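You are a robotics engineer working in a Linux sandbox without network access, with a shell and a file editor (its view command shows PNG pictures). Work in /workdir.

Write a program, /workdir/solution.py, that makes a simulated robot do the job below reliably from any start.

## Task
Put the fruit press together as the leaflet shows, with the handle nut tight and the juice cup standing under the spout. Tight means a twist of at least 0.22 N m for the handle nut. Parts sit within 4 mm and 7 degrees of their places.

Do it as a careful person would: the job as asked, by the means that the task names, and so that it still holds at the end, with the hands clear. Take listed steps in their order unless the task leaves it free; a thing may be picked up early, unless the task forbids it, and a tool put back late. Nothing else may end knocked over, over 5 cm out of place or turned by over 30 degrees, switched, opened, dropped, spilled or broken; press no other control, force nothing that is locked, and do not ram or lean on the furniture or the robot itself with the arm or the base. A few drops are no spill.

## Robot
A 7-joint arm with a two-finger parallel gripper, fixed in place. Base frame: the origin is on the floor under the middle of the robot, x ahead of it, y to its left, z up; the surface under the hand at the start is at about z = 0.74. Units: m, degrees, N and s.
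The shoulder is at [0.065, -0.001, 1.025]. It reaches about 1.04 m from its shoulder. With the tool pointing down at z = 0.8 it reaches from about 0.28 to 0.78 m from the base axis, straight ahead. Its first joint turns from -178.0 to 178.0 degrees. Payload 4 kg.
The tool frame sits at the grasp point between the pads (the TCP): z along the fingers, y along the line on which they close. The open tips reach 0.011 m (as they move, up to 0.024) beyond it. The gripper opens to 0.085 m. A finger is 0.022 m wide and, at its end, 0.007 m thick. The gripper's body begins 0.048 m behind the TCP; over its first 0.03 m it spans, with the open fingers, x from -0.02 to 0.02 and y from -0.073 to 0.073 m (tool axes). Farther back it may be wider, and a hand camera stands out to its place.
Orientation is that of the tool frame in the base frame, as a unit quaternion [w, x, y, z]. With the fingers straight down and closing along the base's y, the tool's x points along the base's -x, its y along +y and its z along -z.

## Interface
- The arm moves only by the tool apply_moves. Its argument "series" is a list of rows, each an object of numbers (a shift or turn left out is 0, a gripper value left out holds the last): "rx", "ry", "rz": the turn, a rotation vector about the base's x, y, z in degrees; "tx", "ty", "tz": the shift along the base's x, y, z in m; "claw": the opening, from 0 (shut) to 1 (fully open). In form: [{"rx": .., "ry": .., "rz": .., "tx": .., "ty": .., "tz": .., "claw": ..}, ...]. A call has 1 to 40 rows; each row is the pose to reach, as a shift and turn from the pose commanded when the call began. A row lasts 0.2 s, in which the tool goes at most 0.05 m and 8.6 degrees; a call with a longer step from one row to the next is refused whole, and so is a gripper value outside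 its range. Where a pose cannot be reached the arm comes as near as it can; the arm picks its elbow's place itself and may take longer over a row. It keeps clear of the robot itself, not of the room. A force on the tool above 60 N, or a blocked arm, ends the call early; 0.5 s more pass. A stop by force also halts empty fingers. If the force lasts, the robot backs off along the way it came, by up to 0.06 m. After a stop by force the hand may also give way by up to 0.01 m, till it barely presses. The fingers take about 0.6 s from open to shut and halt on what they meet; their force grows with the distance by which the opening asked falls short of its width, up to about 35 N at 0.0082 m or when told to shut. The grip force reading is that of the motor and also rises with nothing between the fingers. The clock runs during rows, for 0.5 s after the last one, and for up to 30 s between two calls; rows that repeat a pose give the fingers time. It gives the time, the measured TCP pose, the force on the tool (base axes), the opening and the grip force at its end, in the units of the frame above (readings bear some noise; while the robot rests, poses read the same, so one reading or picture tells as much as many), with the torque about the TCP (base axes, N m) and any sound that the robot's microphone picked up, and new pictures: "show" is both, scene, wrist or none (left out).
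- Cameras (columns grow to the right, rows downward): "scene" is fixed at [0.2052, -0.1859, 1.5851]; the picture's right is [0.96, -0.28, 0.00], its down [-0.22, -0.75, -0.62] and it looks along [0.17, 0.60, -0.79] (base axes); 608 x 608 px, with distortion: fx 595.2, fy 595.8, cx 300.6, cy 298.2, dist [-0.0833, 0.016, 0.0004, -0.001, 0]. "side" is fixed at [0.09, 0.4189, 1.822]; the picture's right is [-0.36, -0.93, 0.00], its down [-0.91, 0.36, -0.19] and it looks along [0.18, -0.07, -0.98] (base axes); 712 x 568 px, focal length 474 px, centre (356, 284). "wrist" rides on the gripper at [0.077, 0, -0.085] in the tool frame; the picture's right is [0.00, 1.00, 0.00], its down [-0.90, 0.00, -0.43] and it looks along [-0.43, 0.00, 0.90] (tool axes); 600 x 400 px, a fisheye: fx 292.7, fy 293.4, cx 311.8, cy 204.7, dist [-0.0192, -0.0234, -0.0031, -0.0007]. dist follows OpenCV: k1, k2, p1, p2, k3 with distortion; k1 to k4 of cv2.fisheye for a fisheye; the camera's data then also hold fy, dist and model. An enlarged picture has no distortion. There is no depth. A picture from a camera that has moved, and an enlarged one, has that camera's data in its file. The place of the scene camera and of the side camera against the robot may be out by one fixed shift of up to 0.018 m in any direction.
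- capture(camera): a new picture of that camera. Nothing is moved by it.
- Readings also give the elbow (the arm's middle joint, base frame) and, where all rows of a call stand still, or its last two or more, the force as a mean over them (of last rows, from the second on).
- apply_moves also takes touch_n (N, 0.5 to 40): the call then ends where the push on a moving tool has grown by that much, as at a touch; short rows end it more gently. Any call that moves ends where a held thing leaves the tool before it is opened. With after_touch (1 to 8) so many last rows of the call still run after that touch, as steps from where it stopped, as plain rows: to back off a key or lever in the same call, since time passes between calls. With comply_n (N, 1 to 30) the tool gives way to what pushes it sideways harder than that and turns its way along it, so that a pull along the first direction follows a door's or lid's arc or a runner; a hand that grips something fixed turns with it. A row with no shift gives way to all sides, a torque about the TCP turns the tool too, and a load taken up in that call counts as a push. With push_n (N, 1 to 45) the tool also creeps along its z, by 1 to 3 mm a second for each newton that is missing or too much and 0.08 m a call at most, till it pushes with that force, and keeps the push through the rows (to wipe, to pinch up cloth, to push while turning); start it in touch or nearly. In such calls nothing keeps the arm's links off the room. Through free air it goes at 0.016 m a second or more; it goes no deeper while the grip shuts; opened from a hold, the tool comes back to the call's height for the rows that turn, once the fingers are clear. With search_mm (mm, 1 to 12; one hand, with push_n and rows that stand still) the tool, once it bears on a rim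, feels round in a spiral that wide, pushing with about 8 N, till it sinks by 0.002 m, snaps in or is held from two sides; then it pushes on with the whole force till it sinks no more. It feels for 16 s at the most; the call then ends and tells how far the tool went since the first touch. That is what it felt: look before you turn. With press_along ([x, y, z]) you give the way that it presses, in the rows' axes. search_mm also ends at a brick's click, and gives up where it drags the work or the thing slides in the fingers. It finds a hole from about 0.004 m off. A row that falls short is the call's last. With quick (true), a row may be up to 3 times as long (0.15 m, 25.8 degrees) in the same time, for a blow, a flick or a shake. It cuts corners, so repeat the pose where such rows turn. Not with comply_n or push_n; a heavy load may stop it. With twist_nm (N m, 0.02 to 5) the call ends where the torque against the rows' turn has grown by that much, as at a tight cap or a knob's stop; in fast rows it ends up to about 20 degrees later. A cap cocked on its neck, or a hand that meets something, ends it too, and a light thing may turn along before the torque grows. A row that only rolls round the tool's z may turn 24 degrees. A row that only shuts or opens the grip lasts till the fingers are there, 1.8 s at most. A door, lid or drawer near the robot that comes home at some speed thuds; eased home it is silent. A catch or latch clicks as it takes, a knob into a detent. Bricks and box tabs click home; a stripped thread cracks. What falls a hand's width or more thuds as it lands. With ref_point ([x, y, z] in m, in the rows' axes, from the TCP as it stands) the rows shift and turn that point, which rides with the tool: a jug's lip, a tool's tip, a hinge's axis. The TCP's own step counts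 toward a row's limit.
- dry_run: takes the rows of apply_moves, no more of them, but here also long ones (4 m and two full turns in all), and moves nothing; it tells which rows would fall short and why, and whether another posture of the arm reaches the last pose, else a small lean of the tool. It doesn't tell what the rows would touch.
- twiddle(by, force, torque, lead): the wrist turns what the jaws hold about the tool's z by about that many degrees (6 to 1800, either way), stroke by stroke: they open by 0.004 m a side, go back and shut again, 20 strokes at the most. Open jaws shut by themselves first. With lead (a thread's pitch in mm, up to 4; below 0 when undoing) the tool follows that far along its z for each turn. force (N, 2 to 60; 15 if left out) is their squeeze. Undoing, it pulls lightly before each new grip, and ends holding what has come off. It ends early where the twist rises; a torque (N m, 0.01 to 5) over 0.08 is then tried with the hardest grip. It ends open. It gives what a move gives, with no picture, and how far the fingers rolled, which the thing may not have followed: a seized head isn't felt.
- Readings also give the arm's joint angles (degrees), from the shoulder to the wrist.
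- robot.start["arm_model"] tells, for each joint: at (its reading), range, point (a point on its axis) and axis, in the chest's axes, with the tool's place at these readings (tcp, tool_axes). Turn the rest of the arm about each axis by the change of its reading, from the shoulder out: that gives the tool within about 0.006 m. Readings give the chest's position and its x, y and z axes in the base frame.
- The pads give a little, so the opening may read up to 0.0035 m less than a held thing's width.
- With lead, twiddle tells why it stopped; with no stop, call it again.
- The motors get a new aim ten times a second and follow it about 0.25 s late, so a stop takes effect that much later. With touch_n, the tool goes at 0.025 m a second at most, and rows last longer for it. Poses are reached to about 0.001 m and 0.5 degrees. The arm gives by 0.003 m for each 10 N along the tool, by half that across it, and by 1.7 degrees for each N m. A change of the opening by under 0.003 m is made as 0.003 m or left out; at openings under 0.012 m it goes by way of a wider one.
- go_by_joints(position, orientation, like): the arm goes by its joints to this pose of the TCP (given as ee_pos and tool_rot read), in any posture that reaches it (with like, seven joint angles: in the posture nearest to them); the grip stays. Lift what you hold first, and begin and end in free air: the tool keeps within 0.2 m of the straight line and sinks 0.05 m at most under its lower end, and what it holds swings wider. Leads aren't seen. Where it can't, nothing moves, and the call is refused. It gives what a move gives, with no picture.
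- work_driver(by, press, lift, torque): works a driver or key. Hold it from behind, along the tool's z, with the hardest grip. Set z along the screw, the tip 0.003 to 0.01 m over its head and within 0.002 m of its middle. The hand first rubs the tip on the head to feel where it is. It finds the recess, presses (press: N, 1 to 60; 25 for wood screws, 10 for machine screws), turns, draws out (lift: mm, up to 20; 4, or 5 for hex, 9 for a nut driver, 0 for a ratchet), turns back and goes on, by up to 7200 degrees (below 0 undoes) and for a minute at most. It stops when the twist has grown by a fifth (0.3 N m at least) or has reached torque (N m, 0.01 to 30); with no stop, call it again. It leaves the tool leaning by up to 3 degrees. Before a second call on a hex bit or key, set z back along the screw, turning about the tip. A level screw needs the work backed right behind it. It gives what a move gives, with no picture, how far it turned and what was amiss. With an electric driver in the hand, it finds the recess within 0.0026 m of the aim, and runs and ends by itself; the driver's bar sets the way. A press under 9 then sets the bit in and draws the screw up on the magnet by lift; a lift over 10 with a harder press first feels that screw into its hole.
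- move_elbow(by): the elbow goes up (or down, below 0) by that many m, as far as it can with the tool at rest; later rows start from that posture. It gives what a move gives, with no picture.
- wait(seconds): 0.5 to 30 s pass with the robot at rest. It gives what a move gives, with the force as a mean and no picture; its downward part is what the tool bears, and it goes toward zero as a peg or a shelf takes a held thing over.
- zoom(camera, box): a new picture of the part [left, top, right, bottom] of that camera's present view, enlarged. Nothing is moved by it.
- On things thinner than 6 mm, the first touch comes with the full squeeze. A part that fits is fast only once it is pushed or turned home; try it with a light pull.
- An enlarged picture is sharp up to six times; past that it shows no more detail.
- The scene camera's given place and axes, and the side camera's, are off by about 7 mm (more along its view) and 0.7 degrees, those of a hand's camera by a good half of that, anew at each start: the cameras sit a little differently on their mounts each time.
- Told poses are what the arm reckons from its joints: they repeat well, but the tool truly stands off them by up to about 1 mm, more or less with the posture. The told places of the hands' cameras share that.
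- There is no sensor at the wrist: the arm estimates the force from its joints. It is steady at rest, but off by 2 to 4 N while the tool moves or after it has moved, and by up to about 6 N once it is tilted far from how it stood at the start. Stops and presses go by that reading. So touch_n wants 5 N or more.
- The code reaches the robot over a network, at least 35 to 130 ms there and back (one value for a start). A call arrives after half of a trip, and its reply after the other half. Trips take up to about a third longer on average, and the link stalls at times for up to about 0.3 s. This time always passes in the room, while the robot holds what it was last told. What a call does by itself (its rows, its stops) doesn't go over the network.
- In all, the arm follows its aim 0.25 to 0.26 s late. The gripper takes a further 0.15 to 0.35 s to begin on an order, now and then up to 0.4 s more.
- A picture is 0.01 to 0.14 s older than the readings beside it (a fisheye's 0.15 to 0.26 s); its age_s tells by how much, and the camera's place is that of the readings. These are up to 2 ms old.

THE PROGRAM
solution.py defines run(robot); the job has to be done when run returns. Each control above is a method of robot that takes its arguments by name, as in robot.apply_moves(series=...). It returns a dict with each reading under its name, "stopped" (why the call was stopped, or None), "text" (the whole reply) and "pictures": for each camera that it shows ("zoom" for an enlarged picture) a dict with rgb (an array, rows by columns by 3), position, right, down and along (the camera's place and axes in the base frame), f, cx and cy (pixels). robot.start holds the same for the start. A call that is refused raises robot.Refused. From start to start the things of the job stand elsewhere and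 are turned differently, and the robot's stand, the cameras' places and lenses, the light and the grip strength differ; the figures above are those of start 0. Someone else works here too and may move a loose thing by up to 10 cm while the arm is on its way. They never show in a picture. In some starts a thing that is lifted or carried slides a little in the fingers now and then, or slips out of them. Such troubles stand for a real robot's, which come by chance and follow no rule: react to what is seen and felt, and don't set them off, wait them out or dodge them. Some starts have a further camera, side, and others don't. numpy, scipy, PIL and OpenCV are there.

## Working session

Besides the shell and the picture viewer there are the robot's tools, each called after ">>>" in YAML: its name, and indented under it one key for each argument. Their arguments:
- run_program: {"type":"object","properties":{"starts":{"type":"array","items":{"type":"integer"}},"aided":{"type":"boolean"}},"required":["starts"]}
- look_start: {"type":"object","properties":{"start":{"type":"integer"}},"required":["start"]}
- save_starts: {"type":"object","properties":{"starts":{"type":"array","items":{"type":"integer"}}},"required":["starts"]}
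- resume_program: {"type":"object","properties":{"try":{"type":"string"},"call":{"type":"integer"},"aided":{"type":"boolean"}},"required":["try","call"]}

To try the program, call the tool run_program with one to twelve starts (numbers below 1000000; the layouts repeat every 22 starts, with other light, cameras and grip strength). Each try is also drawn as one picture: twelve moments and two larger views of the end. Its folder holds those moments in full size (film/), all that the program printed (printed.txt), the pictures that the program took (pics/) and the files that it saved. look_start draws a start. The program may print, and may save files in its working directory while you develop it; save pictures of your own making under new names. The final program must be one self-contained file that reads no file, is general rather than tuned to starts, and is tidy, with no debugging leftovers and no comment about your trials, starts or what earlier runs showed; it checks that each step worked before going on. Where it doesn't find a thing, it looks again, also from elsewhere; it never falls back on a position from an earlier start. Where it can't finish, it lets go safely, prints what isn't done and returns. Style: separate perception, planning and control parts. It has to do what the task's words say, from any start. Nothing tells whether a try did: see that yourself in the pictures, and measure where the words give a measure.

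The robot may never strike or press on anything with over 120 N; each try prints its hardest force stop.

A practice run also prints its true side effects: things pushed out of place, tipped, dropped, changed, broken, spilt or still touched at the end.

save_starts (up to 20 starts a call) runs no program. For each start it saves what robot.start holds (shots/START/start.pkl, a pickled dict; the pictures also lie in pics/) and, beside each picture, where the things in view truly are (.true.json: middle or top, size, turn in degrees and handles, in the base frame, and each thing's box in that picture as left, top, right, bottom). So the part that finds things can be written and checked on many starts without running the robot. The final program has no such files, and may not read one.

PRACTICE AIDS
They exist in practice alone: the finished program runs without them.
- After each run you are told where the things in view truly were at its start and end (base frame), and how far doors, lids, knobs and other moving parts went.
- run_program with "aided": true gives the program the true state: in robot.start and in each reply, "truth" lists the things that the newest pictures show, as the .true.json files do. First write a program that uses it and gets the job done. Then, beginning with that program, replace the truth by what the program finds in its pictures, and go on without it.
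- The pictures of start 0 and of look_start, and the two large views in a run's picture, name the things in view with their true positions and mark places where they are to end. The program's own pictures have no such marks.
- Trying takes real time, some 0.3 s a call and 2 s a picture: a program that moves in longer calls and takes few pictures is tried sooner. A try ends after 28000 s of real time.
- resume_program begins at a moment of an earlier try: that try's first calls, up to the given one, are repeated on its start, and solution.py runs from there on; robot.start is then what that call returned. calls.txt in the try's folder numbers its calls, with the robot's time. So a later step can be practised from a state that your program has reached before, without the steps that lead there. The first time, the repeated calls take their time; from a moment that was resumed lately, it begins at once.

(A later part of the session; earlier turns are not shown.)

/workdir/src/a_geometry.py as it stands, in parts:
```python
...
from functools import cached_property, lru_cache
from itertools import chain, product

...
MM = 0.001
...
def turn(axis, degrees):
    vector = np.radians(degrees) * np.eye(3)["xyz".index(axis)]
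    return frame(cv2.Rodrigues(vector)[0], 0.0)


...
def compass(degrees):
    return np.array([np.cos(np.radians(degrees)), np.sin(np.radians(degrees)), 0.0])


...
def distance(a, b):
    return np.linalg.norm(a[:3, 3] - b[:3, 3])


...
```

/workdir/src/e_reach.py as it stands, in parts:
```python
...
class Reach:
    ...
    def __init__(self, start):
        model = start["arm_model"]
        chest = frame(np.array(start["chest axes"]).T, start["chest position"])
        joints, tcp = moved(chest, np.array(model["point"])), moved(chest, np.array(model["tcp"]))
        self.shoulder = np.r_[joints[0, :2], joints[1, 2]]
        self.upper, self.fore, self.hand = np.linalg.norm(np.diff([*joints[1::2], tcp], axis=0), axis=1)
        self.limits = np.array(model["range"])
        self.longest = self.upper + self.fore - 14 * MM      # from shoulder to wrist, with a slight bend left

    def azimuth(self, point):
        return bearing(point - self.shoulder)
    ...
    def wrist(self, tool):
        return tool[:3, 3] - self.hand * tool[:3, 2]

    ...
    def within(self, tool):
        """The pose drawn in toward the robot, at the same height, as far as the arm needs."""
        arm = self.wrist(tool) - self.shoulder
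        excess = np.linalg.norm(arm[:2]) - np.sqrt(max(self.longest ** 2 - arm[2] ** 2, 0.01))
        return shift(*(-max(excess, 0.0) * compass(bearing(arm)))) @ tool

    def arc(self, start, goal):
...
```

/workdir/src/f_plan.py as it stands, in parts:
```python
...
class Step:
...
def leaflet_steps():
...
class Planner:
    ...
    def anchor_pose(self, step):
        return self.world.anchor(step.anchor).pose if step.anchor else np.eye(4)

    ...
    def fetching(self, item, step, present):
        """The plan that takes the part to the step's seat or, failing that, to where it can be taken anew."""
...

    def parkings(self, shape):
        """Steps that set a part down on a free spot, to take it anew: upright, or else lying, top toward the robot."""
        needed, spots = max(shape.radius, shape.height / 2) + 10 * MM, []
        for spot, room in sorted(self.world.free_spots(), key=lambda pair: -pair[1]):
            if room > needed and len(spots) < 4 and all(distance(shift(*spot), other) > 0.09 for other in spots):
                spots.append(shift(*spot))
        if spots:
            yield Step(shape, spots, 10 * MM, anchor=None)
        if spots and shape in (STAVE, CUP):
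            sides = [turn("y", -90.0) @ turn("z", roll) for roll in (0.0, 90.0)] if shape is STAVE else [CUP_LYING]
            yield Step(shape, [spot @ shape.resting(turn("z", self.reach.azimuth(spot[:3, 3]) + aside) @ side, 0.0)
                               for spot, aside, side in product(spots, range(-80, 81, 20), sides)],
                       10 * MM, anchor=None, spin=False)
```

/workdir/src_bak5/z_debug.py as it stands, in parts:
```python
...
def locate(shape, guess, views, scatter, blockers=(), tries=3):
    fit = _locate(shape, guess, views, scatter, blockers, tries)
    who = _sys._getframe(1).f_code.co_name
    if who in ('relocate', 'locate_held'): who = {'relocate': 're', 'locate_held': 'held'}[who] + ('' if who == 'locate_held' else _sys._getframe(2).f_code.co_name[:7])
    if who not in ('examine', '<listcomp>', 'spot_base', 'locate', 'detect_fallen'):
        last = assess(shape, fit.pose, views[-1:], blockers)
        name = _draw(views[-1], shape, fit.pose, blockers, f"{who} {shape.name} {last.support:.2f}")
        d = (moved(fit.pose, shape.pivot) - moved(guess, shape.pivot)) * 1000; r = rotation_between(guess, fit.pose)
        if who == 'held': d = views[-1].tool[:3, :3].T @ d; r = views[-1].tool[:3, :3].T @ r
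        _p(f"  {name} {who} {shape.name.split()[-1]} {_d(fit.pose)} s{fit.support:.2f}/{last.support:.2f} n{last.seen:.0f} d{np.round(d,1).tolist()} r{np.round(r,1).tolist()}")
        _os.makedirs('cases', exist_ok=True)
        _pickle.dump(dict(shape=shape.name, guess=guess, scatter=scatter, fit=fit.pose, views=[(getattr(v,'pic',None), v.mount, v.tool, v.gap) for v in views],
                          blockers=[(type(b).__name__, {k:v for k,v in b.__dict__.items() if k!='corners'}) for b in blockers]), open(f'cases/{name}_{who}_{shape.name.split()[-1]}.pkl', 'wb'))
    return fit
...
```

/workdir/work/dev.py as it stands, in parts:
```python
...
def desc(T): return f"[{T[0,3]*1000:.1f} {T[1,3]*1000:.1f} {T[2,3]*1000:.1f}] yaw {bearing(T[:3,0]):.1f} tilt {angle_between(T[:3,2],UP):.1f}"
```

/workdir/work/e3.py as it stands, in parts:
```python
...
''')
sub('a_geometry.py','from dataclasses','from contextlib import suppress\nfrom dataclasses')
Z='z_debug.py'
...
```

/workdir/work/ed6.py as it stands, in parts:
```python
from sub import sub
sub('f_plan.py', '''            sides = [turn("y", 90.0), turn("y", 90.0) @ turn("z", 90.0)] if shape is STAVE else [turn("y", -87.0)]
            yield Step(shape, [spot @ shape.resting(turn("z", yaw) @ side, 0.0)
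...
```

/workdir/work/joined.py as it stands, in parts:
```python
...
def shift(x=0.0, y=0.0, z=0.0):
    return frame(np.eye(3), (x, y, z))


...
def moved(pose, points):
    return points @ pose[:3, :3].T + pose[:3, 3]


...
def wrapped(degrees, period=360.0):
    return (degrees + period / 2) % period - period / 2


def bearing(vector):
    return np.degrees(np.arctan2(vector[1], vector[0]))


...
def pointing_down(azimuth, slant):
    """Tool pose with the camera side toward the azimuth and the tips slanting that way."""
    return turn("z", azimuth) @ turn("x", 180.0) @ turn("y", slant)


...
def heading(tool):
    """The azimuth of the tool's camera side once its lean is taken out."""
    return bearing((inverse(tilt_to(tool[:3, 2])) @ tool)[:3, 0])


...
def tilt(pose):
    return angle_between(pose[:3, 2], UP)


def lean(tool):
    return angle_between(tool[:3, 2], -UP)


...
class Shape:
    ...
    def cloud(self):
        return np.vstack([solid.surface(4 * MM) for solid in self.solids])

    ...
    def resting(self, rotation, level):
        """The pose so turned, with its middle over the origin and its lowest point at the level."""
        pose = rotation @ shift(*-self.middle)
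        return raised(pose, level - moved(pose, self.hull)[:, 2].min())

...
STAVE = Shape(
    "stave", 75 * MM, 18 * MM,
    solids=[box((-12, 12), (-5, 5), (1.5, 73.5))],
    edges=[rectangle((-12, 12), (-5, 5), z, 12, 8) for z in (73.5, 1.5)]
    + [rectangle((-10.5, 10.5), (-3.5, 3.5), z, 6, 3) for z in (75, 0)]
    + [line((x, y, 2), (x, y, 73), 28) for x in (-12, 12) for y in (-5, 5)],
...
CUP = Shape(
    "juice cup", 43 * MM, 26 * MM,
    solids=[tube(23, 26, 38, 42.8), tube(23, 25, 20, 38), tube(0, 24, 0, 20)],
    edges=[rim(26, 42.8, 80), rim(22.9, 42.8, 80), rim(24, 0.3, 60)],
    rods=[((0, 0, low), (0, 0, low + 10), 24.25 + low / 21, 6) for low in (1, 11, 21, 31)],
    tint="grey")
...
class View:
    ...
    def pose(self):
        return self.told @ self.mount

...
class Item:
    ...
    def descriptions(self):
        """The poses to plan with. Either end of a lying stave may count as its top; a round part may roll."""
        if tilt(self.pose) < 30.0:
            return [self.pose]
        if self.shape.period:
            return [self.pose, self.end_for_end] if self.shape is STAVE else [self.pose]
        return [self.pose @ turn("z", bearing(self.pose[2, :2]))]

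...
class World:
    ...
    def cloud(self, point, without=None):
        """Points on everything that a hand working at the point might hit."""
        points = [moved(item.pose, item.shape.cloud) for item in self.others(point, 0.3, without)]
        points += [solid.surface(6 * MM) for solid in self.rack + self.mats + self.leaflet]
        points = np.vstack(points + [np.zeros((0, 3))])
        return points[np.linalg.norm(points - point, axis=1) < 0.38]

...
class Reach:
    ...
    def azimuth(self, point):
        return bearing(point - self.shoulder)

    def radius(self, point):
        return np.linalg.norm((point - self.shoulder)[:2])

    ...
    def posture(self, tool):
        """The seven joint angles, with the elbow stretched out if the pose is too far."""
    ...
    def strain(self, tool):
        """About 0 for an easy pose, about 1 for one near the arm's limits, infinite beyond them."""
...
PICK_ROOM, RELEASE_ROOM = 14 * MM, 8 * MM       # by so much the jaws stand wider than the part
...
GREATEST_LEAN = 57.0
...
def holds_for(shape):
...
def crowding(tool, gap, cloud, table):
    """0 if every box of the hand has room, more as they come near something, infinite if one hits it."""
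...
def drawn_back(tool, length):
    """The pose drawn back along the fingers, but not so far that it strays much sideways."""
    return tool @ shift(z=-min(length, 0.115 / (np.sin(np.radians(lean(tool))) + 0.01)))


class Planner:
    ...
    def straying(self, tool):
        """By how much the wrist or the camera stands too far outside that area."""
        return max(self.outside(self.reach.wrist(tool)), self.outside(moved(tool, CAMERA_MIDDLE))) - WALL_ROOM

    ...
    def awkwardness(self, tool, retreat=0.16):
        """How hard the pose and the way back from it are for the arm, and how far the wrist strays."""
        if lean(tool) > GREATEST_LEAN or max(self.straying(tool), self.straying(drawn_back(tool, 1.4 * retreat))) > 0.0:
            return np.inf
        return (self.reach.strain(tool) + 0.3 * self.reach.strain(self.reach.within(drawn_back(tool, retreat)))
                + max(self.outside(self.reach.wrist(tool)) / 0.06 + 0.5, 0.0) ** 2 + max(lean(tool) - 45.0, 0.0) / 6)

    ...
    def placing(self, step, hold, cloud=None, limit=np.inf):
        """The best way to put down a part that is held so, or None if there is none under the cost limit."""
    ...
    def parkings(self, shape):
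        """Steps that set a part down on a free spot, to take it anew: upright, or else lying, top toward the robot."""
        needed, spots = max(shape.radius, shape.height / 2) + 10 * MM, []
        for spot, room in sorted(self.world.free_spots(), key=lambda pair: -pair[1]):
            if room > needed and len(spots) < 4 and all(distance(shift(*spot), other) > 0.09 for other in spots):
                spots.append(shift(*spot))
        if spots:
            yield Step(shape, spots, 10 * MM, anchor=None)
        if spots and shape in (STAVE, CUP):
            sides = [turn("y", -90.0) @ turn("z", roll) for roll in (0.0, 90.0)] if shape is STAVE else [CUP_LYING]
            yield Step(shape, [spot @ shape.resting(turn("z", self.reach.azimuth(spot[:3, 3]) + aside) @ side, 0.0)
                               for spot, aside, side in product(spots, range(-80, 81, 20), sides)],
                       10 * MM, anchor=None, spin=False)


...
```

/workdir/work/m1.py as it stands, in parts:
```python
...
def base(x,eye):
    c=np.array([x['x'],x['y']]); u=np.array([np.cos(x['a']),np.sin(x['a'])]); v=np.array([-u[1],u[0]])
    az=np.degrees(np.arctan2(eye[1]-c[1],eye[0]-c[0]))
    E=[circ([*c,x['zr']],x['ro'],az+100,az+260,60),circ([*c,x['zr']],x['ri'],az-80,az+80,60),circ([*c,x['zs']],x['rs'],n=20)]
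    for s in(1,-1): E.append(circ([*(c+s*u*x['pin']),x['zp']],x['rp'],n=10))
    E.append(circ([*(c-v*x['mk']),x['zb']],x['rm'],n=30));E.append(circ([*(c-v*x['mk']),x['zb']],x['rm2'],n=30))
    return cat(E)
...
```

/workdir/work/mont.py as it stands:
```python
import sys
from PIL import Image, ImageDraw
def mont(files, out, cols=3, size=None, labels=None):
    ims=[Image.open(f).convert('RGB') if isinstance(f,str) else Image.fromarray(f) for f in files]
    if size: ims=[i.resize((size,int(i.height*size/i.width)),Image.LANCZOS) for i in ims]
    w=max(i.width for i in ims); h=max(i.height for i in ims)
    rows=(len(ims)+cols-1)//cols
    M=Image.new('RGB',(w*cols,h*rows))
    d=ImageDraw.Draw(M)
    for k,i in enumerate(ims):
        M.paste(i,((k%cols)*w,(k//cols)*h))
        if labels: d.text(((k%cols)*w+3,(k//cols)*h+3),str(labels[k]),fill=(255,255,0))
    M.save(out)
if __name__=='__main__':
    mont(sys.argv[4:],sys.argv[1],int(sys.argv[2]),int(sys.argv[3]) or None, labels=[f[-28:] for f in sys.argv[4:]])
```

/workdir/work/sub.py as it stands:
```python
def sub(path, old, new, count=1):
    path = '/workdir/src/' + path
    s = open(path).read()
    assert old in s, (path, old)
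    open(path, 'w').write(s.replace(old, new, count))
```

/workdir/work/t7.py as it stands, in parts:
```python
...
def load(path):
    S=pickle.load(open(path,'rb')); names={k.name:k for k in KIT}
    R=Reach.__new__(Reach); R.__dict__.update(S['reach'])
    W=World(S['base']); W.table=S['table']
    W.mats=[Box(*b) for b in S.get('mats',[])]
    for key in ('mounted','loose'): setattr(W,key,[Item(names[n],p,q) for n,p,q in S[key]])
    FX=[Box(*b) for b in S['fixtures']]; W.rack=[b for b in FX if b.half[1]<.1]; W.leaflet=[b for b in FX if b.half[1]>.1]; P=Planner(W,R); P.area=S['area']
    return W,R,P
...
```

```bash
cd /workdir; sed -i "s/('examine', '<listcomp>', 'spot_base', 'locate', 'detect_fallen')/('examine', '<listcomp>', '<genexpr>', 'spot_base', 'locate', 'detect_fallen')/" src/z_debug.py; grep -n "STEP\|PARK" runs/027_start76/log.txt | head -80
```

```text
4:[92|c26] STEP 0 socket ring
57:[202|c67] STEP 1 drain disc
86:[284|c98] STEP 2 stave
118:[331|c116]   plan L90+ w73 dep9 d0 c5.3 PARK tw 0.0 q [28, 35, -27, 126, 55, 31, -120]
142:[397|c146] STEP 3 stave
207:[490|c187] STEP 4 stave
241:[535|c205]   plan L90- w73 dep9 d0 c5.4 PARK tw 0.0 q [45, 43, 7, 97, -7, 40, -82]
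251:[572|c218]   plan L52- w24 dep9 d0 c7.0 PARK tw 0.0 q [67, 51, 19, 95, 29, 51, -127]
274:[632|c245] STEP 5 stave
278:[646|c250]   plan L52- w24 dep9 d0 c6.7 PARK tw 0.0 q [30, 70, -58, 89, 15, 50, 94]
301:[685|c264]   plan L90- w24 dep9 d0 c2.7 PARK tw 0.0 q [72, 49, -23, 85, 24, 55, -10]
311:[719|c277]   plan L90- w24 dep9 d0 c2.7 PARK tw 0.0 q [20, 42, -8, 96, 5, 47, -3]
321:[752|c290]   plan L90- w24 dep9 d0 c2.6 PARK tw 0.0 q [73, 44, -24, 98, 21, 43, -16]
331:[782|c303]   plan L90- w24 dep9 d0 c2.6 PARK tw 0.0 q [66, 40, -21, 105, 18, 38, -16]
354:[839|c330] STEP 6 stave
358:[848|c334]   plan L90- w24 dep9 d0 c2.6 PARK tw 0.0 q [82, 44, -18, 94, 21, 45, -18]
384:[879|c348]   plan L90- w24 dep9 d0 c2.6 PARK tw 0.0 q [66, 37, -22, 113, 19, 34, -13]
394:[909|c361]   plan L90- w24 dep9 d0 c2.7 PARK tw 0.0 q [77, 48, -24, 88, 19, 53, -14]
404:[940|c374]   plan L90- w24 dep9 d0 c2.6 PARK tw 0.0 q [68, 41, -21, 103, 17, 44, -14]
414:[973|c387]   plan L90- w24 dep9 d0 c2.6 PARK tw 0.0 q [27, 39, -3, 102, 6, 38, -6]
424:[1006|c400]   plan L90- w24 dep9 d0 c2.7 PARK tw 0.0 q [78, 46, -22, 92, 22, 52, -19]
434:[1036|c413]   plan L90- w24 dep9 d0 c2.7 PARK tw 0.0 q [66, 43, -22, 98, 17, 47, -13]
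444:[1067|c426]   plan L90- w24 dep9 d0 c2.6 PARK tw 0.0 q [80, 44, -21, 95, 24, 45, -21]
454:[1098|c439]   plan L90- w24 dep9 d0 c2.6 PARK tw 0.0 q [72, 41, -20, 102, 20, 46, -20]
464:[1131|c452]   plan L90- w24 dep9 d0 c2.6 PARK tw 0.0 q [26, 40, -4, 101, 8, 40, -8]
474:[1164|c465]   plan L90- w24 dep9 d0 c2.7 PARK tw 0.0 q [78, 46, -22, 92, 23, 52, -19]
484:[1194|c478]   plan L90- w24 dep9 d0 c2.7 PARK tw 0.0 q [70, 42, -20, 99, 21, 47, -19]
494:[1225|c491]   plan L90- w24 dep9 d0 c2.6 PARK tw 0.0 q [75, 45, -24, 94, 21, 45, -16]
504:[1256|c504]   plan L90- w24 dep9 d0 c2.6 PARK tw 0.0 q [71, 41, -20, 102, 21, 46, -19]
515:[1289|c517]   plan L90- w24 dep9 d0 c2.6 PARK tw 0.0 q [21, 40, -7, 101, 3, 39, -2]
525:[1322|c530]   plan L90- w24 dep9 d0 c2.6 PARK tw 0.0 q [78, 43, -21, 98, 24, 44, -21]
535:[1353|c543]   plan L90- w24 dep9 d0 c2.7 PARK tw 0.0 q [70, 42, -20, 99, 20, 48, -19]
545:[1384|c556]   plan L90- w24 dep9 d0 c2.7 PARK tw 0.0 q [80, 47, -22, 88, 23, 54, -19]
555:[1415|c569]   plan L90- w24 dep9 d0 c2.6 PARK tw 0.0 q [71, 41, -21, 102, 21, 46, -20]
564:[1443|c578] STEP 6 stave
568:[1451|c582]   plan L90- w24 dep9 d0 c2.6 PARK tw 0.0 q [26, 39, -4, 103, 8, 37, -8]
591:[1498|c596]   plan L90- w73 dep9 d0 c5.8 PARK tw 0.0 q [3, 31, -28, 120, -40, 32, -83]
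615:[1574|c626] STEP 7 stave
670:[1660|c652]   plan L90+ w73 dep9 d0 c6.6 PARK tw 0.0 q [60, 53, -19, 77, 23, 56, 50]
681:[1700|c665]   plan L90- w24 dep9 d0 c2.6 PARK tw 0.0 q [78, 42, -16, 99, 13, 41, -10]
691:[1731|c678]   plan L90- w24 dep9 d0 c2.6 PARK tw 0.0 q [74, 39, -14, 106, 17, 37, -16]
701:[1762|c691]   plan L90- w24 dep9 d0 c2.7 PARK tw 0.0 q [82, 46, -19, 89, 19, 52, -16]
712:[1793|c704]   plan L90- w24 dep9 d0 c2.7 PARK tw 0.0 q [69, 36, -18, 113, 17, 28, -14]
722:[1824|c717]   plan L90- w24 dep9 d0 c2.7 PARK tw 0.0 q [81, 47, -21, 88, 21, 53, -17]
732:[1854|c730]   plan L90- w24 dep9 d0 c2.6 PARK tw 0.0 q [67, 38, -20, 109, 17, 36, -14]
742:[1884|c743]   plan L90- w24 dep9 d0 c2.6 PARK tw 0.0 q [81, 44, -20, 94, 23, 45, -20]
752:[1915|c756]   plan L90- w24 dep9 d0 c2.6 PARK tw 0.0 q [73, 38, -18, 109, 22, 36, -22]
762:[1945|c769]   plan L90- w24 dep9 d0 c2.6 PARK tw 0.0 q [76, 45, -23, 94, 20, 45, -16]
772:[1975|c782]   plan L90- w24 dep9 d0 c2.7 PARK tw 0.0 q [72, 40, -19, 103, 20, 45, -19]
782:[2006|c795]   plan L90- w24 dep9 d0 c2.6 PARK tw 0.0 q [80, 45, -21, 94, 23, 45, -20]
792:[2038|c808]   plan L90- w24 dep9 d0 c2.7 PARK tw 0.0 q [72, 41, -20, 103, 20, 45, -19]
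802:[2069|c821]   plan L90- w24 dep9 d0 c2.6 PARK tw 0.0 q [80, 44, -22, 95, 24, 45, -21]
812:[2101|c834]   plan L90- w24 dep9 d0 c2.7 PARK tw 0.0 q [67, 41, -22, 102, 17, 45, -14]
823:[2133|c847]   plan L90- w24 dep9 d0 c2.6 PARK tw 0.0 q [76, 45, -23, 94, 20, 44, -15]
833:[2166|c860]   plan L90- w24 dep9 d0 c2.6 PARK tw 0.0 q [72, 38, -18, 109, 23, 37, -22]
843:[2196|c873]   plan L90- w24 dep9 d0 c2.7 PARK tw 0.0 q [80, 48, -22, 87, 23, 54, -19]
853:[2228|c886]   plan L90- w24 dep9 d0 c2.6 PARK tw 0.0 q [72, 38, -18, 109, 23, 36, -23]
862:[2254|c895] STEP 7 stave
866:[2262|c899]   plan L90- w24 dep9 d0 c2.7 PARK tw 0.0 q [80, 47, -23, 88, 23, 54, -19]
893:[2308|c916]   plan L90- w24 dep9 d0 c2.7 PARK tw 0.0 q [68, 41, -25, 104, 25, 46, -20]
903:[2340|c929]   plan L90- w24 dep9 d0 c2.6 PARK tw 0.0 q [76, 47, -26, 91, 29, 48, -25]
913:[2371|c942]   plan L90- w24 dep9 d0 c2.7 PARK tw 0.0 q [69, 42, -24, 102, 25, 47, -23]
923:[2401|c955]   plan L90- w24 dep9 d0 c2.6 PARK tw 0.0 q [78, 45, -25, 95, 28, 46, -25]
933:[2433|c968]   plan L90- w24 dep9 d0 c2.7 PARK tw 0.0 q [69, 42, -24, 103, 25, 46, -23]
943:[2466|c981]   plan L90- w24 dep9 d0 c2.6 PARK tw 0.0 q [73, 46, -28, 95, 25, 45, -20]
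953:[2498|c994]   plan L90- w24 dep9 d0 c2.7 PARK tw 0.0 q [65, 42, -25, 103, 20, 45, -17]
964:[2530|c1007]   plan L90- w24 dep9 d0 c2.6 PARK tw 0.0 q [74, 44, -26, 99, 25, 38, -20]
974:[2563|c1020]   plan L90- w24 dep9 d0 c2.6 PARK tw 0.0 q [70, 39, -22, 109, 25, 37, -24]
984:[2594|c1033]   plan L90- w24 dep9 d0 c2.7 PARK tw 0.0 q [78, 48, -25, 87, 25, 55, -21]
994:[2627|c1046]   plan L90- w24 dep9 d0 c2.6 PARK tw 0.0 q [70, 39, -22, 108, 27, 38, -26]
1004:[2658|c1059]   plan L90- w24 dep9 d0 c2.6 PARK tw 0.0 q [77, 45, -25, 94, 27, 46, -23]
1014:[2691|c1072]   plan L90- w24 dep9 d0 c2.7 PARK tw 0.0 q [65, 42, -25, 103, 21, 45, -18]
1024:[2721|c1085]   plan L90- w24 dep9 d0 c2.7 PARK tw 0.0 q [78, 48, -25, 88, 25, 55, -21]
1034:[2752|c1098]   plan L90- w24 dep9 d0 c2.7 PARK tw 0.0 q [65, 42, -26, 102, 20, 45, -17]
1044:[2783|c1111]   plan L90- w24 dep9 d0 c2.7 PARK tw 0.0 q [76, 47, -25, 89, 22, 53, -17]
1054:[2817|c1124]   plan L90- w24 dep9 d0 c2.7 PARK tw 0.0 q [71, 41, -21, 103, 22, 45, -21]
1064:[2850|c1137]   plan L90- w24 dep9 d0 c2.6 PARK tw 0.0 q [79, 45, -22, 95, 25, 45, -22]
1073:[2877|c1146] STEP 7 stave
1078:[2884|c1150]   plan L90- w24 dep9 d0 c2.6 PARK tw 0.0 q [66, 39, -22, 108, 19, 36, -16]
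1106:[2927|c1167]   plan L90- w24 dep9 d0 c2.6 PARK tw 0.0 q [74, 44, -25, 97, 22, 43, -16]
```

```bash
cd /workdir/work; cat dev.py | head -30; cat > t28.py <<'E'
from t7 import *
W,R,P=load('../runs/027_start76/state7.pkl')
print('base',desc(W.base.pose),'az',R.azimuth(W.base.centre),'r',R.radius(W.base.centre))
for m in W.mats: print('mat',desc(m.pose),(m.half*2000).round(), R.azimuth(m.pose[:3,3]).round(), R.radius(m.pose[:3,3]).round(3))
for i in W.loose: print(i.shape.name,desc(i.pose),round(R.azimuth(i.centre)),round(R.radius(i.centre),3))
print(P.area.reshape(-1,2).round(2).tolist())
for s in P.parkings(STAVE): print(len(s.seats),[desc(x) for x in s.seats[:4]])
E
python3 t28.py; sed -n 670,700p ../runs/027_start76/log.txt | cut -c1-170
```

```text
"""loads the source parts into one namespace for offline tests"""
import glob,sys,pickle,time
sys.path.insert(0,'/workdir/work')
import types
S=types.ModuleType('S'); sys.modules['S']=S
exec(compile(''.join(open(f).read() for f in sorted(glob.glob('/workdir/src/[a-y]_*.py'))),'/workdir/work/joined.py','exec'),S.__dict__)
open('/workdir/work/joined.py','w').write(''.join(open(f).read() for f in sorted(glob.glob('/workdir/src/[a-y]_*.py'))))
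globals().update({k:v for k,v in S.__dict__.items() if not k.startswith('__')})
from mont import mont
np.set_printoptions(precision=4,suppress=True,linewidth=160)
def rgb_of(view): return (np.clip(cv2.cvtColor(view.lab,cv2.COLOR_Lab2RGB),0,1)*255).astype('u1')
def overlay(view,items,blockers=(),im=None):
    im=rgb_of(view) if im is None else im
    for shape,pose in items:
        m=match(shape,pose,view,blockers,2.0); r=misfit(view,m,pose)
        for u,w,e in zip(view.project(moved(pose,m[0])),m[3],r):
            cv2.circle(im,(int(u[0]*8),int(u[1]*8)),9,(255,255,0) if w>.4 and abs(e)<1.3 else (255,0,255),-1,cv2.LINE_AA,3)
    return im
def desc(T): return f"[{T[0,3]*1000:.1f} {T[1,3]*1000:.1f} {T[2,3]*1000:.1f}] yaw {bearing(T[:3,0]):.1f} tilt {angle_between(T[:3,2],UP):.1f}"
base [337.5 399.4 741.1] yaw -50.1 tilt 0.0 az 55.219132461188366 r 0.48619324317692814
mat [523.0 183.0 747.0] yaw 45.0 tilt 0.0 [318. 300.   0.] 22.0 0.498
mat [122.4 599.6 747.0] yaw 43.7 tilt 0.0 [320. 298.   0.] 84.0 0.603
juice cup [698.3 175.9 748.7] yaw -0.0 tilt 1.0 15 0.661
washer [285.9 600.8 744.1] yaw 0.1 tilt 3.8 69 0.642
spacer block [468.6 3.2 742.7] yaw -1.1 tilt 16.0 0 0.407
stave [527.3 108.7 748.6] yaw 134.9 tilt 0.4 13 0.479
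spacer block [611.2 150.9 745.5] yaw 0.0 tilt 0.5 15 0.571
stave [566.2 69.6 748.0] yaw 134.9 tilt 0.3 8 0.511
stave [519.9 22.9 746.6] yaw 134.6 tilt 0.3 3 0.46
spacer block [484.4 305.7 743.7] yaw -0.3 tilt 8.9 36 0.522
stave [484.3 60.5 745.5] yaw 134.6 tilt 1.9 8 0.427
handle nut [684.7 389.7 737.1] yaw 104.0 tilt 2.1 32 0.736
stave [42.0 561.3 754.5] yaw 1.9 tilt 90.0 92 0.524
pressing plate [164.6 537.5 748.9] yaw 146.8 tilt 0.2 79 0.547
[[0.7400000095367432, 0.1899999976158142], [0.699999988079071, 0.38999998569488525], [0.699999988079071, 0.4000000059604645], [0.6800000071525574, 0.4399999976158142], [0.12999999523162842, 0.8199999928474426], [-0.05999999865889549, 0.7099999785423279], [-0.05999999865889549, 0.699999988079071], [-0.05999999865889549, 0.699999988079071], [-0.07000000029802322, 0.699999988079071], [-0.07000000029802322, 0.699999988079071], [-0.07000000029802322, 0.6899999976158142], [-0.07000000029802322, 0.6899999976158142], [-0.07999999821186066, 0.6899999976158142], [-0.07999999821186066, 0.6800000071525574], [-0.07999999821186066, 0.6800000071525574], [-0.07999999821186066, 0.6800000071525574], [-0.07999999821186066, 0.6700000166893005], [-0.09000000357627869, 0.6700000166893005], [-0.09000000357627869, 0.6700000166893005], [-0.09000000357627869, 0.6600000262260437], [-0.10000000149011612, 0.6000000238418579], [0.05999999865889549, 0.0], [0.5199999809265137, -0.03999999910593033], [0.7200000286102295, 0.1599999964237213], [0.7200000286102295, 0.1599999964237213]]
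4 ['[184.6 693.3 749.0] yaw 0.0 tilt 0.0', '[79.8 661.7 749.0] yaw 0.0 tilt 0.0', '[600.1 260.1 749.0] yaw 0.0 tilt 0.0', '[-25.4 595.4 749.0] yaw 0.0 tilt 0.0']
72 ['[222.1 693.2 761.0] yaw -0.2 tilt 90.0', '[222.1 693.2 754.0] yaw 89.8 tilt 90.0', '[219.9 706.0 761.0] yaw 19.8 tilt 90.0', '[219.9 706.0 754.0] yaw 109.8 tilt 90.0']
[1660|c652]   plan L90+ w73 dep9 d0 c6.6 PARK tw 0.0 q [60, 53, -19, 77, 23, 56, 50]
[1667|c654]   gripped gap 74.8 force 22.7 F[-0.1, 0.0, 0.6]
[1667|c654]   > set_aside
[1676|c657]   v177 held stave [152.0 543.0 996.6] y0.1 t89.8 s0.92/0.92 n129 d[0.1, -0.2, 0.0] r[-0.3, -0.3, 0.1]
[1680|c658]     pre  e[-0.4, 79.8, 0.6] r[0.0, 0.0, -0.2]
[1680|c659]   ! apply_moves {'touch_n': 8.0} contact_force: [2.5, -1.0, 0.8] | finger_gap: 0.0748 | joint angles: [71.6, 51.0, -6.6, 90.4, -25.9, 48.2, -57.0] | stopped i
[1685|c659]     post e[0.2, 4.6, -0.2] r[-0.3, 0.1, -0.2] True
[1696|c663]   v178 rerefit stave [60.3 543.1 759.0] y-0.0 t90.0 s0.71/0.71 n149 d[-0.3, -0.4, 0.3] r[-0.0, -0.0, -0.1]
[1696|c663]   v178 rerefit stave [59.9 542.8 755.5] y0.0 t90.3 s0.83/0.83 n149 d[-0.6, -0.7, -3.8] r[0.6, 2.3, -0.1]
[1700|c665]   v179 rerefit stave [60.0 543.5 755.2] y0.1 t90.0 s0.78/0.78 n155 d[0.2, 0.6, -0.1] r[-0.0, -0.0, 0.1]
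[1700|c665]   v179 rerefit stave [59.9 543.4 754.8] y0.0 t89.9 s0.90/0.90 n125 d[0.0, 0.6, -0.2] r[-0.4, -1.0, 0.0]
[1700|c665]   plan L90- w24 dep9 d0 c2.6 PARK tw 0.0 q [78, 42, -16, 99, 13, 41, -10]
[1706|c667]   gripped gap 24.0 force 23.4 F[1.0, -1.7, 3.9]
[1706|c667]   > set_aside
[1711|c670]   v180 held stave [131.9 486.8 974.6] y-8.5 t89.9 s0.84/0.84 n101 d[1.1, -0.3, 0.2] r[-1.2, 0.1, 0.1]
[1713|c671]     pre  e[-0.1, 79.8, -0.1] r[-0.1, -0.1, 0.2]
[1713|c672]   ! apply_moves {'touch_n': 8.0} contact_force: [1.2, -1.6, 1.4] | finger_gap: 0.024 | joint angles: [71.9, 41.9, -13.2, 105.0, 13.8, 34.7, -11.7] | stopped i
[1719|c672]     post e[0.3, 0.5, -0.5] r[-0.1, -0.1, 0.2] True
[1728|c676]   v181 rerefit stave [135.1 505.8 759.6] y-8.3 t90.0 s0.61/0.61 n178 d[0.3, -0.6, 5.1] r[-0.0, 0.0, 0.2]
[1728|c676]   v181 rerefit stave [135.4 505.6 756.7] y-8.5 t90.9 s0.81/0.81 n150 d[0.5, -0.8, 1.0] r[0.7, -2.1, 0.1]
[1731|c678]   v182 rerefit stave [135.0 506.0 755.2] y-8.4 t90.0 s0.89/0.89 n125 d[-0.5, 0.4, -0.9] r[-0.0, 0.0, -0.0]
[1731|c678]   plan L90- w24 dep9 d0 c2.6 PARK tw 0.0 q [74, 39, -14, 106, 17, 37, -16]
[1737|c680]   gripped gap 24.0 force 22.6 F[2.5, -0.2, 5.4]
[1737|c680]   > set_aside
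[1742|c683]   v183 held stave [42.6 540.7 975.2] y1.4 t90.0 s0.85/0.85 n101 d[0.4, -0.3, 1.0] r[0.1, 0.1, 0.4]
[1745|c684]     pre  e[0.2, 79.2, 0.6] r[-0.0, 0.0, 0.0]
[1745|c685]   ! apply_moves {'touch_n': 8.0} contact_force: [1.7, -0.8, 1.1] | finger_gap: 0.024 | joint angles: [80.9, 46.7, -17.7, 94.7, 19.7, 41.7, -15.9] | stopped in
[1750|c685]     post e[0.0, 0.2, 0.7] r[-0.1, 0.0, 0.1] True
[1758|c689]   v184 rerefit stave [42.1 560.3 758.7] y2.1 t90.0 s0.63/0.63 n178 d[0.5, -0.2, 4.5] r[-0.0, -0.0, 0.2]
[1758|c689]   v184 rerefit stave [42.4 559.5 753.0] y2.1 t86.2 s0.86/0.86 n146 d[0.6, -0.8, 3.5] r[-3.6, -2.1, 0.1]
[1762|c691]   v185 rerefit stave [41.7 560.8 754.9] y2.0 t90.0 s0.87/0.87 n126 d[-0.7, 1.2, -0.5] r[-0.0, -0.0, -0.0]
```

View /workdir/runs/027_start76/film.png

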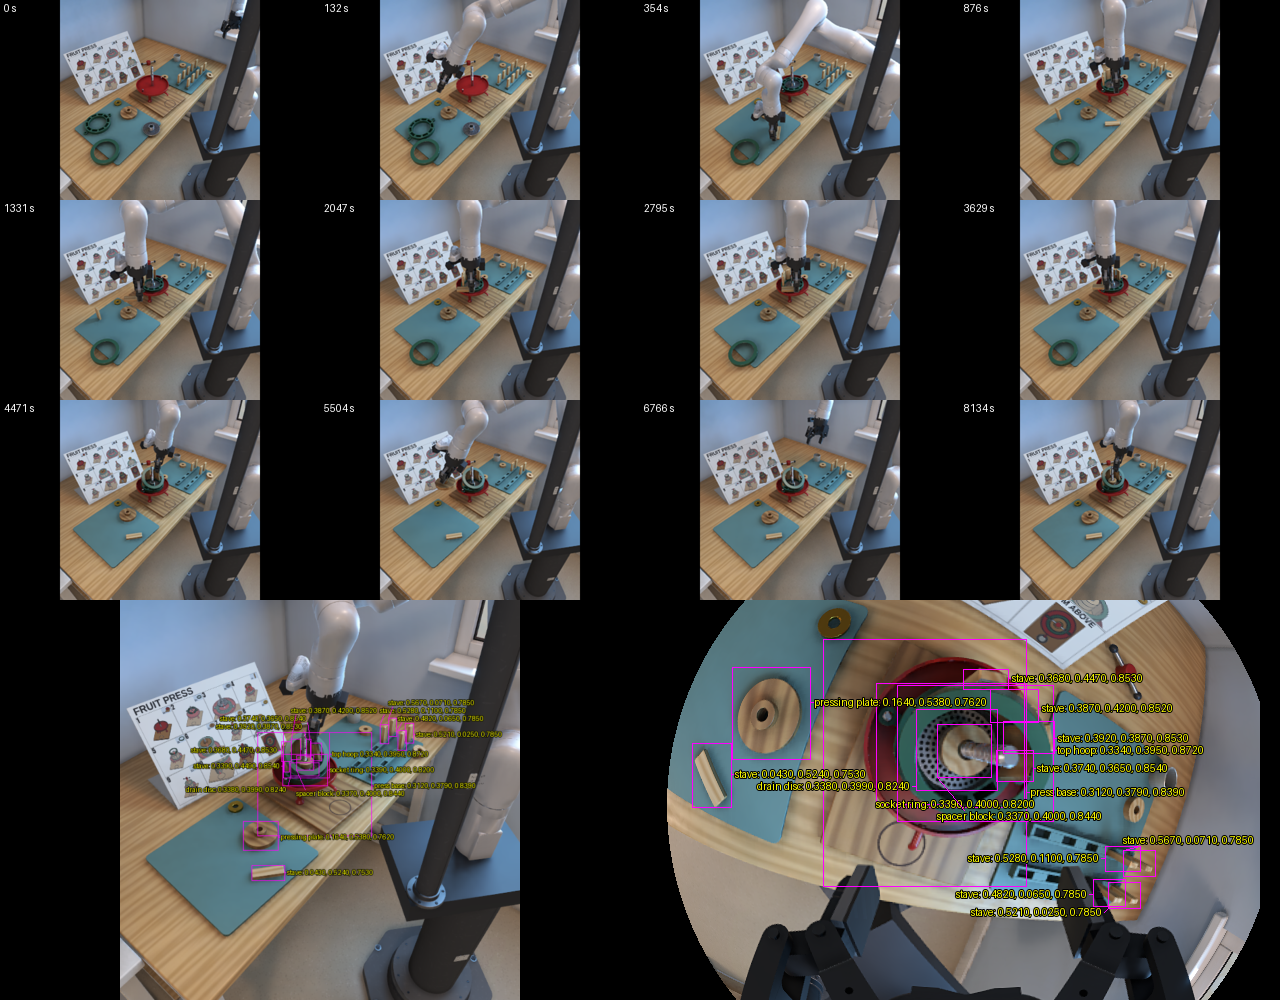

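```bash
cd /workdir/work; cat > t29.py <<'E'
from t7 import *
W,R,P=load('../runs/027_start76/state7.pkl')
it=[i for i in W.loose if i.shape is STAVE and tilt(i.pose)>60][0]
present=shift(.1,.5,1.1)@pointing_down(80,0)
up=next(P.parkings(STAVE))
print(desc(it.pose), it.pose[:3,:3].round(2))
for pose in it.descriptions():
    item=replace(it,pose=pose)
    print('top toward',bearing(pose[:3,2]).round())
    around, itself = W.cloud(item.centre, without=item), moved(item.pose, item.shape.cloud)
    for h in holds_for(STAVE):
        if h.room<PICK_ROOM: continue
        tool=pose@h.pose
        if lean(tool)>GREATEST_LEAN or lean(h.pose)>GREATEST_LEAN: continue
        aw=P.awkwardness(tool); cr=crowding(tool,h.opening,np.vstack([around,itself]),W.table); cr2=crowding(tool,h.width,around,W.table)
        pl=P.placing(up,h)
        print(f"w{h.width*1000:.0f} pickL{lean(tool):.0f} placeL{lean(h.pose):.0f} z{h.pose[2,3]*1000:.0f} head{wrapped(heading(tool)-R.azimuth(tool[:3,3])):.0f} aw{aw:.1f} strain{R.strain(tool):.1f} stray{P.straying(tool)*1000:.0f}/{P.straying(drawn_back(tool,.224))*1000:.0f} cr{cr:.1f}/{cr2:.1f}", pl and round(pl.cost,1), R.posture(tool).round())
E
python3 t29.py
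```

```text
[42.0 561.3 754.5] yaw 1.9 tilt 90.0 [[ 1.   -0.    0.03]
 [ 0.03  0.   -1.  ]
 [ 0.    1.    0.  ]]
top toward -88.0
w24 pickL55 placeL35 z80 head-180 awinf straininf stray-105/-80 crinf/inf 0.0 [  92.   63.    0.  145.   -0.  -83. -180.]
w24 pickL55 placeL35 z86 head-180 awinf straininf stray-104/-79 crinf/inf 0.0 [  92.   63.    0.  146.   -0.  -84. -180.]
w24 pickL55 placeL35 z92 head-180 awinf straininf stray-103/-77 crinf/inf 0.0 [  92.   64.    0.  147.   -0.  -86. -180.]
w24 pickL45 placeL45 z79 head-180 awinf straininf stray-113/-88 crinf/inf 0.7 [  92.   51.    0.  141.   -0.  -57. -180.]
w24 pickL45 placeL45 z85 head-180 awinf straininf stray-112/-86 crinf/inf 0.7 [  92.   51.    0.  142.   -0.  -58. -180.]
w24 pickL45 placeL45 z91 head-180 awinf straininf stray-110/-85 crinf/inf 0.6 [  92.   51.    0.  143.   -0.  -59. -180.]
w24 pickL57 placeL33 z80 head0 awinf straininf stray-104/-79 crinf/inf 0.1 [ 92.  65.   0. 145.  -0. -88.   0.]
w24 pickL57 placeL33 z86 head0 awinf straininf stray-103/-77 crinf/inf 0.1 [ 92.  66.   0. 146.  -0. -89.   0.]
w24 pickL57 placeL33 z92 head0 awinf straininf stray-101/-76 crinf/inf 0.2 [ 92.  67.   0. 147.  -0. -91.   0.]
w24 pickL38 placeL52 z70 head0 awinf strain2.0 stray-121/-96 cr0.0/0.0 1.2 [ 92.  43.   0. 134.  -0. -35.   0.]
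w24 pickL45 placeL45 z72 head0 awinf straininf stray-115/-89 cr0.0/0.0 0.0 [ 92.  48.   0. 140.  -0. -53.   0.]
w24 pickL52 placeL38 z73 head0 awinf straininf stray-109/-84 cr0.0/0.0 0.1 [ 92.  56.   0. 143.  -0. -71.   0.]
w24 pickL35 placeL55 z70 head-180 awinf straininf stray-124/-99 cr0.0/0.0 2.8 [  92.   41.    0.  132.   -0.  -28. -180.]
w24 pickL40 placeL50 z71 head-180 awinf straininf stray-119/-94 cr0.0/0.0 1.8 [  92.   44.    0.  136.   -0.  -40. -180.]
w24 pickL38 placeL52 z45 head0 awinf strain2.0 stray-127/-101 cr0.0/0.0 1.2 [ 92.  43.   0. 130.  -0. -31.   0.]
w24 pickL45 placeL45 z47 head0 awinf strain2.0 stray-120/-95 cr0.0/0.0 0.0 [ 92.  48.   0. 135.  -0. -48.   0.]
w24 pickL52 placeL38 z48 head0 awinf strain2.0 stray-114/-89 cr0.0/0.0 0.1 [ 92.  54.   0. 139.  -0. -65.   0.]
w24 pickL35 placeL55 z45 head-180 awinf straininf stray-130/-104 cr0.0/0.0 2.8 [  92.   42.    0.  127.   -0.  -24. -180.]
w24 pickL40 placeL50 z46 head-180 awinf straininf stray-125/-99 cr0.0/0.0 1.8 [  92.   44.    0.  132.   -0.  -36. -180.]
w24 pickL38 placeL52 z80 head0 awinf strain2.0 stray-119/-94 cr0.0/0.0 1.2 [ 92.  43.   0. 136.  -0. -37.   0.]
w24 pickL45 placeL45 z82 head0 awinf straininf stray-112/-87 cr0.0/0.0 0.0 [ 92.  48.   0. 141.  -0. -55.   0.]
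w24 pickL52 placeL38 z83 head0 awinf straininf stray-107/-81 cr0.0/0.0 0.1 [ 92.  57.   0. 145.  -0. -74.   0.]
w24 pickL35 placeL55 z80 head-180 awinf straininf stray-122/-97 cr0.0/0.0 2.7 [  92.   41.    0.  134.   -0.  -30. -180.]
w24 pickL40 placeL50 z81 head-180 awinf straininf stray-117/-92 cr0.0/0.0 1.7 [  92.   44.    0.  138.   -0.  -42. -180.]
top toward 92.0
w24 pickL55 placeL35 z80 head-0 awinf straininf stray-2/98 crinf/inf 0.0 [ 92.  96.   0.   0.   0. 139.  -0.]
w24 pickL55 placeL35 z86 head-0 awinf straininf stray3/103 crinf/inf 0.0 [ 92.  96.   0.   0.   0. 139.  -0.]
w24 pickL55 placeL35 z92 head-0 awinf straininf stray9/109 crinf/inf 0.0 [ 92.  96.   0.   0.   0. 139.  -0.]
w24 pickL45 placeL45 z79 head-0 awinf straininf stray-34/66 crinf/inf 0.7 [ 92.  93.   0.   0.   0. 132.  -0.]
w24 pickL45 placeL45 z85 head-0 awinf straininf stray-28/72 crinf/inf 0.7 [ 92.  93.   0.   0.   0. 132.  -0.]
w24 pickL45 placeL45 z91 head-0 awinf straininf stray-23/77 crinf/inf 0.6 [ 92.  93.   0.   0.   0. 132.  -0.]
w24 pickL38 placeL52 z70 head180 awinf straininf stray-66/34 cr0.0/0.0 1.2 [ 92.  90.   0.   0.   0. 128. 180.]
w24 pickL45 placeL45 z72 head180 awinf straininf stray-40/60 cr0.0/0.0 0.0 [ 92.  92.   0.   0.   0. 133. 180.]
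w24 pickL52 placeL38 z73 head180 awinf straininf stray-17/83 cr0.0/0.0 0.1 [ 92.  94.   0.   0.   0. 138. 180.]
w24 pickL35 placeL55 z70 head-0 awinf straininf stray-78/22 cr0.0/0.0 2.8 [ 92.  87.   0.   7.   0. 121.  -0.]
w24 pickL40 placeL50 z71 head-0 awinf straininf stray-58/42 cr0.0/0.0 1.8 [ 92.  91.   0.   0.   0. 129.  -0.]
w24 pickL38 placeL52 z45 head180 awinf straininf stray-88/12 cr0.0/0.0 1.2 [ 92.  81.   0.  22.   0. 115. 180.]
w24 pickL45 placeL45 z47 head180 awinf straininf stray-62/38 cr0.0/0.0 0.0 [ 92.  92.   0.   0.   0. 133. 180.]
w24 pickL52 placeL38 z48 head180 awinf straininf stray-39/61 cr0.0/0.0 0.1 [ 92.  94.   0.   0.   0. 138. 180.]
w24 pickL35 placeL55 z45 head-0 awinf strain2.1 stray-100/-0 cr0.0/0.0 2.8 [ 92.  76.   0.  31.   0. 108.  -0.]
w24 pickL40 placeL50 z46 head-0 awinf straininf stray-80/20 cr0.0/0.0 1.8 [ 92.  86.   0.  12.   0. 122.  -0.]
w24 pickL38 placeL52 z80 head180 awinf straininf stray-57/43 cr0.0/0.0 1.2 [ 92.  90.   0.   0.   0. 128. 180.]
w24 pickL45 placeL45 z82 head180 awinf straininf stray-31/69 cr0.0/0.0 0.0 [ 92.  92.   0.   0.   0. 133. 180.]
w24 pickL52 placeL38 z83 head180 awinf straininf stray-8/92 cr0.0/0.0 0.1 [ 92.  94.   0.   0.   0. 138. 180.]
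w24 pickL35 placeL55 z80 head-0 awinf straininf stray-69/31 cr0.0/0.0 2.7 [ 92.  90.   0.   0.   0. 125.  -0.]
w24 pickL40 placeL50 z81 head-0 awinf straininf stray-49/51 cr0.0/0.0 1.7 [ 92.  91.   0.   0.   0. 129.  -0.]
```

```bash
cd /workdir/work; cat > e1.py <<'E'
from sub import sub
sub('e_reach.py','''        self.longest = self.upper + self.fore - 14 * MM      # from shoulder to wrist, with a slight bend left
''','''        self.longest = self.upper + self.fore - 14 * MM      # from shoulder to wrist, with a slight bend left
        self.shortest = np.linalg.norm(self.upper * compass(0.0) + self.fore * compass(self.limits[3, 1] - 8.0))
''')
sub('e_reach.py','''        """The pose drawn in toward the robot, at the same height, as far as the arm needs."""
        arm = self.wrist(tool) - self.shoulder
        excess = np.linalg.norm(arm[:2]) - np.sqrt(max(self.longest ** 2 - arm[2] ** 2, 0.01))
        return shift(*(-max(excess, 0.0) * compass(bearing(arm)))) @ tool
''','''        """The pose moved toward the robot or away from it, at the same height, as far as the arm needs."""
        arm = self.wrist(tool) - self.shoulder
        radius = np.linalg.norm(arm[:2])
        bounds = np.sqrt(np.maximum(np.square([self.shortest, self.longest]) - arm[2] ** 2, [0.0, 0.01]))
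        return shift(*(np.clip(radius, *bounds) - radius) * compass(bearing(arm))) @ tool
''')
sub('f_plan.py','''    def parkings(self, shape):
        """Steps that set a part down on a free spot, to take it anew: upright, or else lying, top toward the robot."""
''','''    def righting(self, shape, pose):
        """How hard it is to take a part that lies in the pose in such a way that it can be stood up."""
        cloud = self.world.cloud(pose[:3, 3])
        options = [(self.awkwardness(pose @ hold.pose), hold) for hold in holds_for(shape)
                   if lean(hold.pose) < GREATEST_LEAN and hold.room == PICK_ROOM]
        for cost, hold in sorted(options, key=lambda option: option[0]):
            if cost == np.inf or crowding(pose @ hold.pose, hold.opening, cloud, self.world.table) < 0.5:
                return cost
        return np.inf

    def parkings(self, shape):
        """Steps that set a part down on a free spot, to take it anew: upright, or else lying in a handier way."""
''')
sub('f_plan.py','''            yield Step(shape, [spot @ shape.resting(turn("z", self.reach.azimuth(spot[:3, 3]) + aside) @ side, 0.0)
                               for spot, aside, side in product(spots, range(-80, 81, 20), sides)],
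                       10 * MM, anchor=None, spin=False)
''','''            seats = [spot @ shape.resting(turn("z", self.reach.azimuth(spot[:3, 3]) + aside) @ side, 0.0)
                     for spot, aside, side in product(spots, range(-100, 101, 20), sides)]
            costs = np.array([self.righting(shape, seat) for seat in seats])
            yield Step(shape, list(compress(seats, costs < costs.min() + 3.0)), 10 * MM, anchor=None, spin=False)
''')
sub('a_geometry.py','from itertools import chain, product','from itertools import chain, compress, product')
E
python3 e1.py; cat > t30.py <<'E'
from t7 import *
W,R,P=load('../runs/027_start76/state7.pkl'); print(R.limits.tolist(), R.shortest)
it=[i for i in W.loose if i.shape is STAVE and tilt(i.pose)>60][0]
present=shift(.1,.5,1.1)@pointing_down(80,0)
step=[s for s in leaflet_steps() if s.shape is STAVE and all(distance(P.anchor_pose(s)@s.seats[0],m.pose)>0.01 for m in W.mounted)][0]
t=time.time(); L=list(P.parkings(STAVE)); print([len(s.seats) for s in L], time.time()-t)
for s in L[1].seats: print(round(R.radius(s[:3,3]),2), round(wrapped(bearing(s[:3,2])-R.azimuth(s[:3,3]))), round(s[2,1]), round(P.righting(STAVE,s),1), end=' | ')
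t=time.time(); L=list(P.parkings(CUP)); print([len(s.seats) for s in L], time.time()-t)
t=time.time(); p=P.fetching(it,step,present); print(p.step.anchor, p.step.spin, lean(p.hold.pose), p.cost, time.time()-t)
E
python3 t30.py
```

```text
Traceback (most recent call last):
  File "/workdir/work/t30.py", line 2, in <module>
    W,R,P=load('../runs/027_start76/state7.pkl'); print(R.limits.tolist(), R.shortest)
                                                                           ^^^^^^^^^^
AttributeError: 'Reach' object has no attribute 'shortest'
```

```bash
cd /workdir/work; sed -i "s/    R=Reach.__new__(Reach); R.__dict__.update(S\['reach'\])/&; R.shortest=np.linalg.norm(R.upper*compass(0.0)+R.fore*compass(R.limits[3,1]-8.0))/" t7.py; python3 t30.py
```

```text
[[-175.0, 175.0], [-126.0, 126.0], [-175.0, 175.0], [2.0, 145.0], [-175.0, 175.0], [-117.0, 117.0], [-175.0, 175.0]] 0.2870139842555664
[4, 62] 3.036428689956665
0.71 103 0 0.7 | 0.71 103 -1 0.7 | 0.72 123 0 0.1 | 0.72 123 -1 0.1 | 0.73 142 0 0.1 | 0.73 142 -1 0.0 | 0.74 161 0 0.1 | 0.74 161 -1 0.1 | 0.74 -180 0 2.0 | 0.74 -180 -1 2.0 | 0.74 -161 0 0.1 | 0.74 -161 -1 0.1 | 0.73 -142 0 0.1 | 0.73 -142 -1 0.0 | 0.72 -123 0 0.1 | 0.72 -123 -1 0.1 | 0.71 -103 0 0.7 | 0.71 -103 -1 0.7 | 0.7 161 0 0.1 | 0.7 161 -1 0.1 | 0.7 -180 0 2.6 | 0.7 -180 -1 2.6 | 0.7 -161 0 0.1 | 0.7 -161 -1 0.1 | 0.69 -142 0 0.0 | 0.69 -142 -1 0.0 | 0.68 -123 0 0.1 | 0.68 -123 -1 0.1 | 0.67 -103 0 0.2 | 0.67 -103 -1 0.2 | 0.66 -83 0 2.1 | 0.66 -83 -1 2.1 | 0.59 84 0 0.8 | 0.59 84 -1 0.8 | 0.61 103 0 0.1 | 0.61 103 -1 0.1 | 0.62 123 0 0.0 | 0.62 123 -1 0.0 | 0.63 142 0 0.0 | 0.63 142 -1 0.0 | 0.63 161 0 2.1 | 0.63 161 -1 2.1 | 0.64 -180 0 2.6 | 0.64 -180 -1 2.6 | 0.63 -161 0 2.1 | 0.63 -161 -1 2.1 | 0.63 -142 0 0.7 | 0.63 -142 -1 0.0 |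 0.62 -123 0 0.0 | 0.62 -123 -1 0.0 | 0.64 -180 0 2.6 | 0.64 -180 -1 2.6 | 0.64 -161 0 2.1 | 0.64 -161 -1 2.1 | 0.63 -142 0 0.0 | 0.63 -142 -1 0.0 | 0.62 -123 0 0.0 | 0.62 -123 -1 0.0 | 0.61 -103 0 0.1 | 0.61 -103 -1 0.1 | 0.6 -84 0 0.9 | 0.6 -84 -1 0.8 | [4, 31] 1.521312952041626
None True 52.000000000089535 8.289024591584326 2.0592222213745117
```

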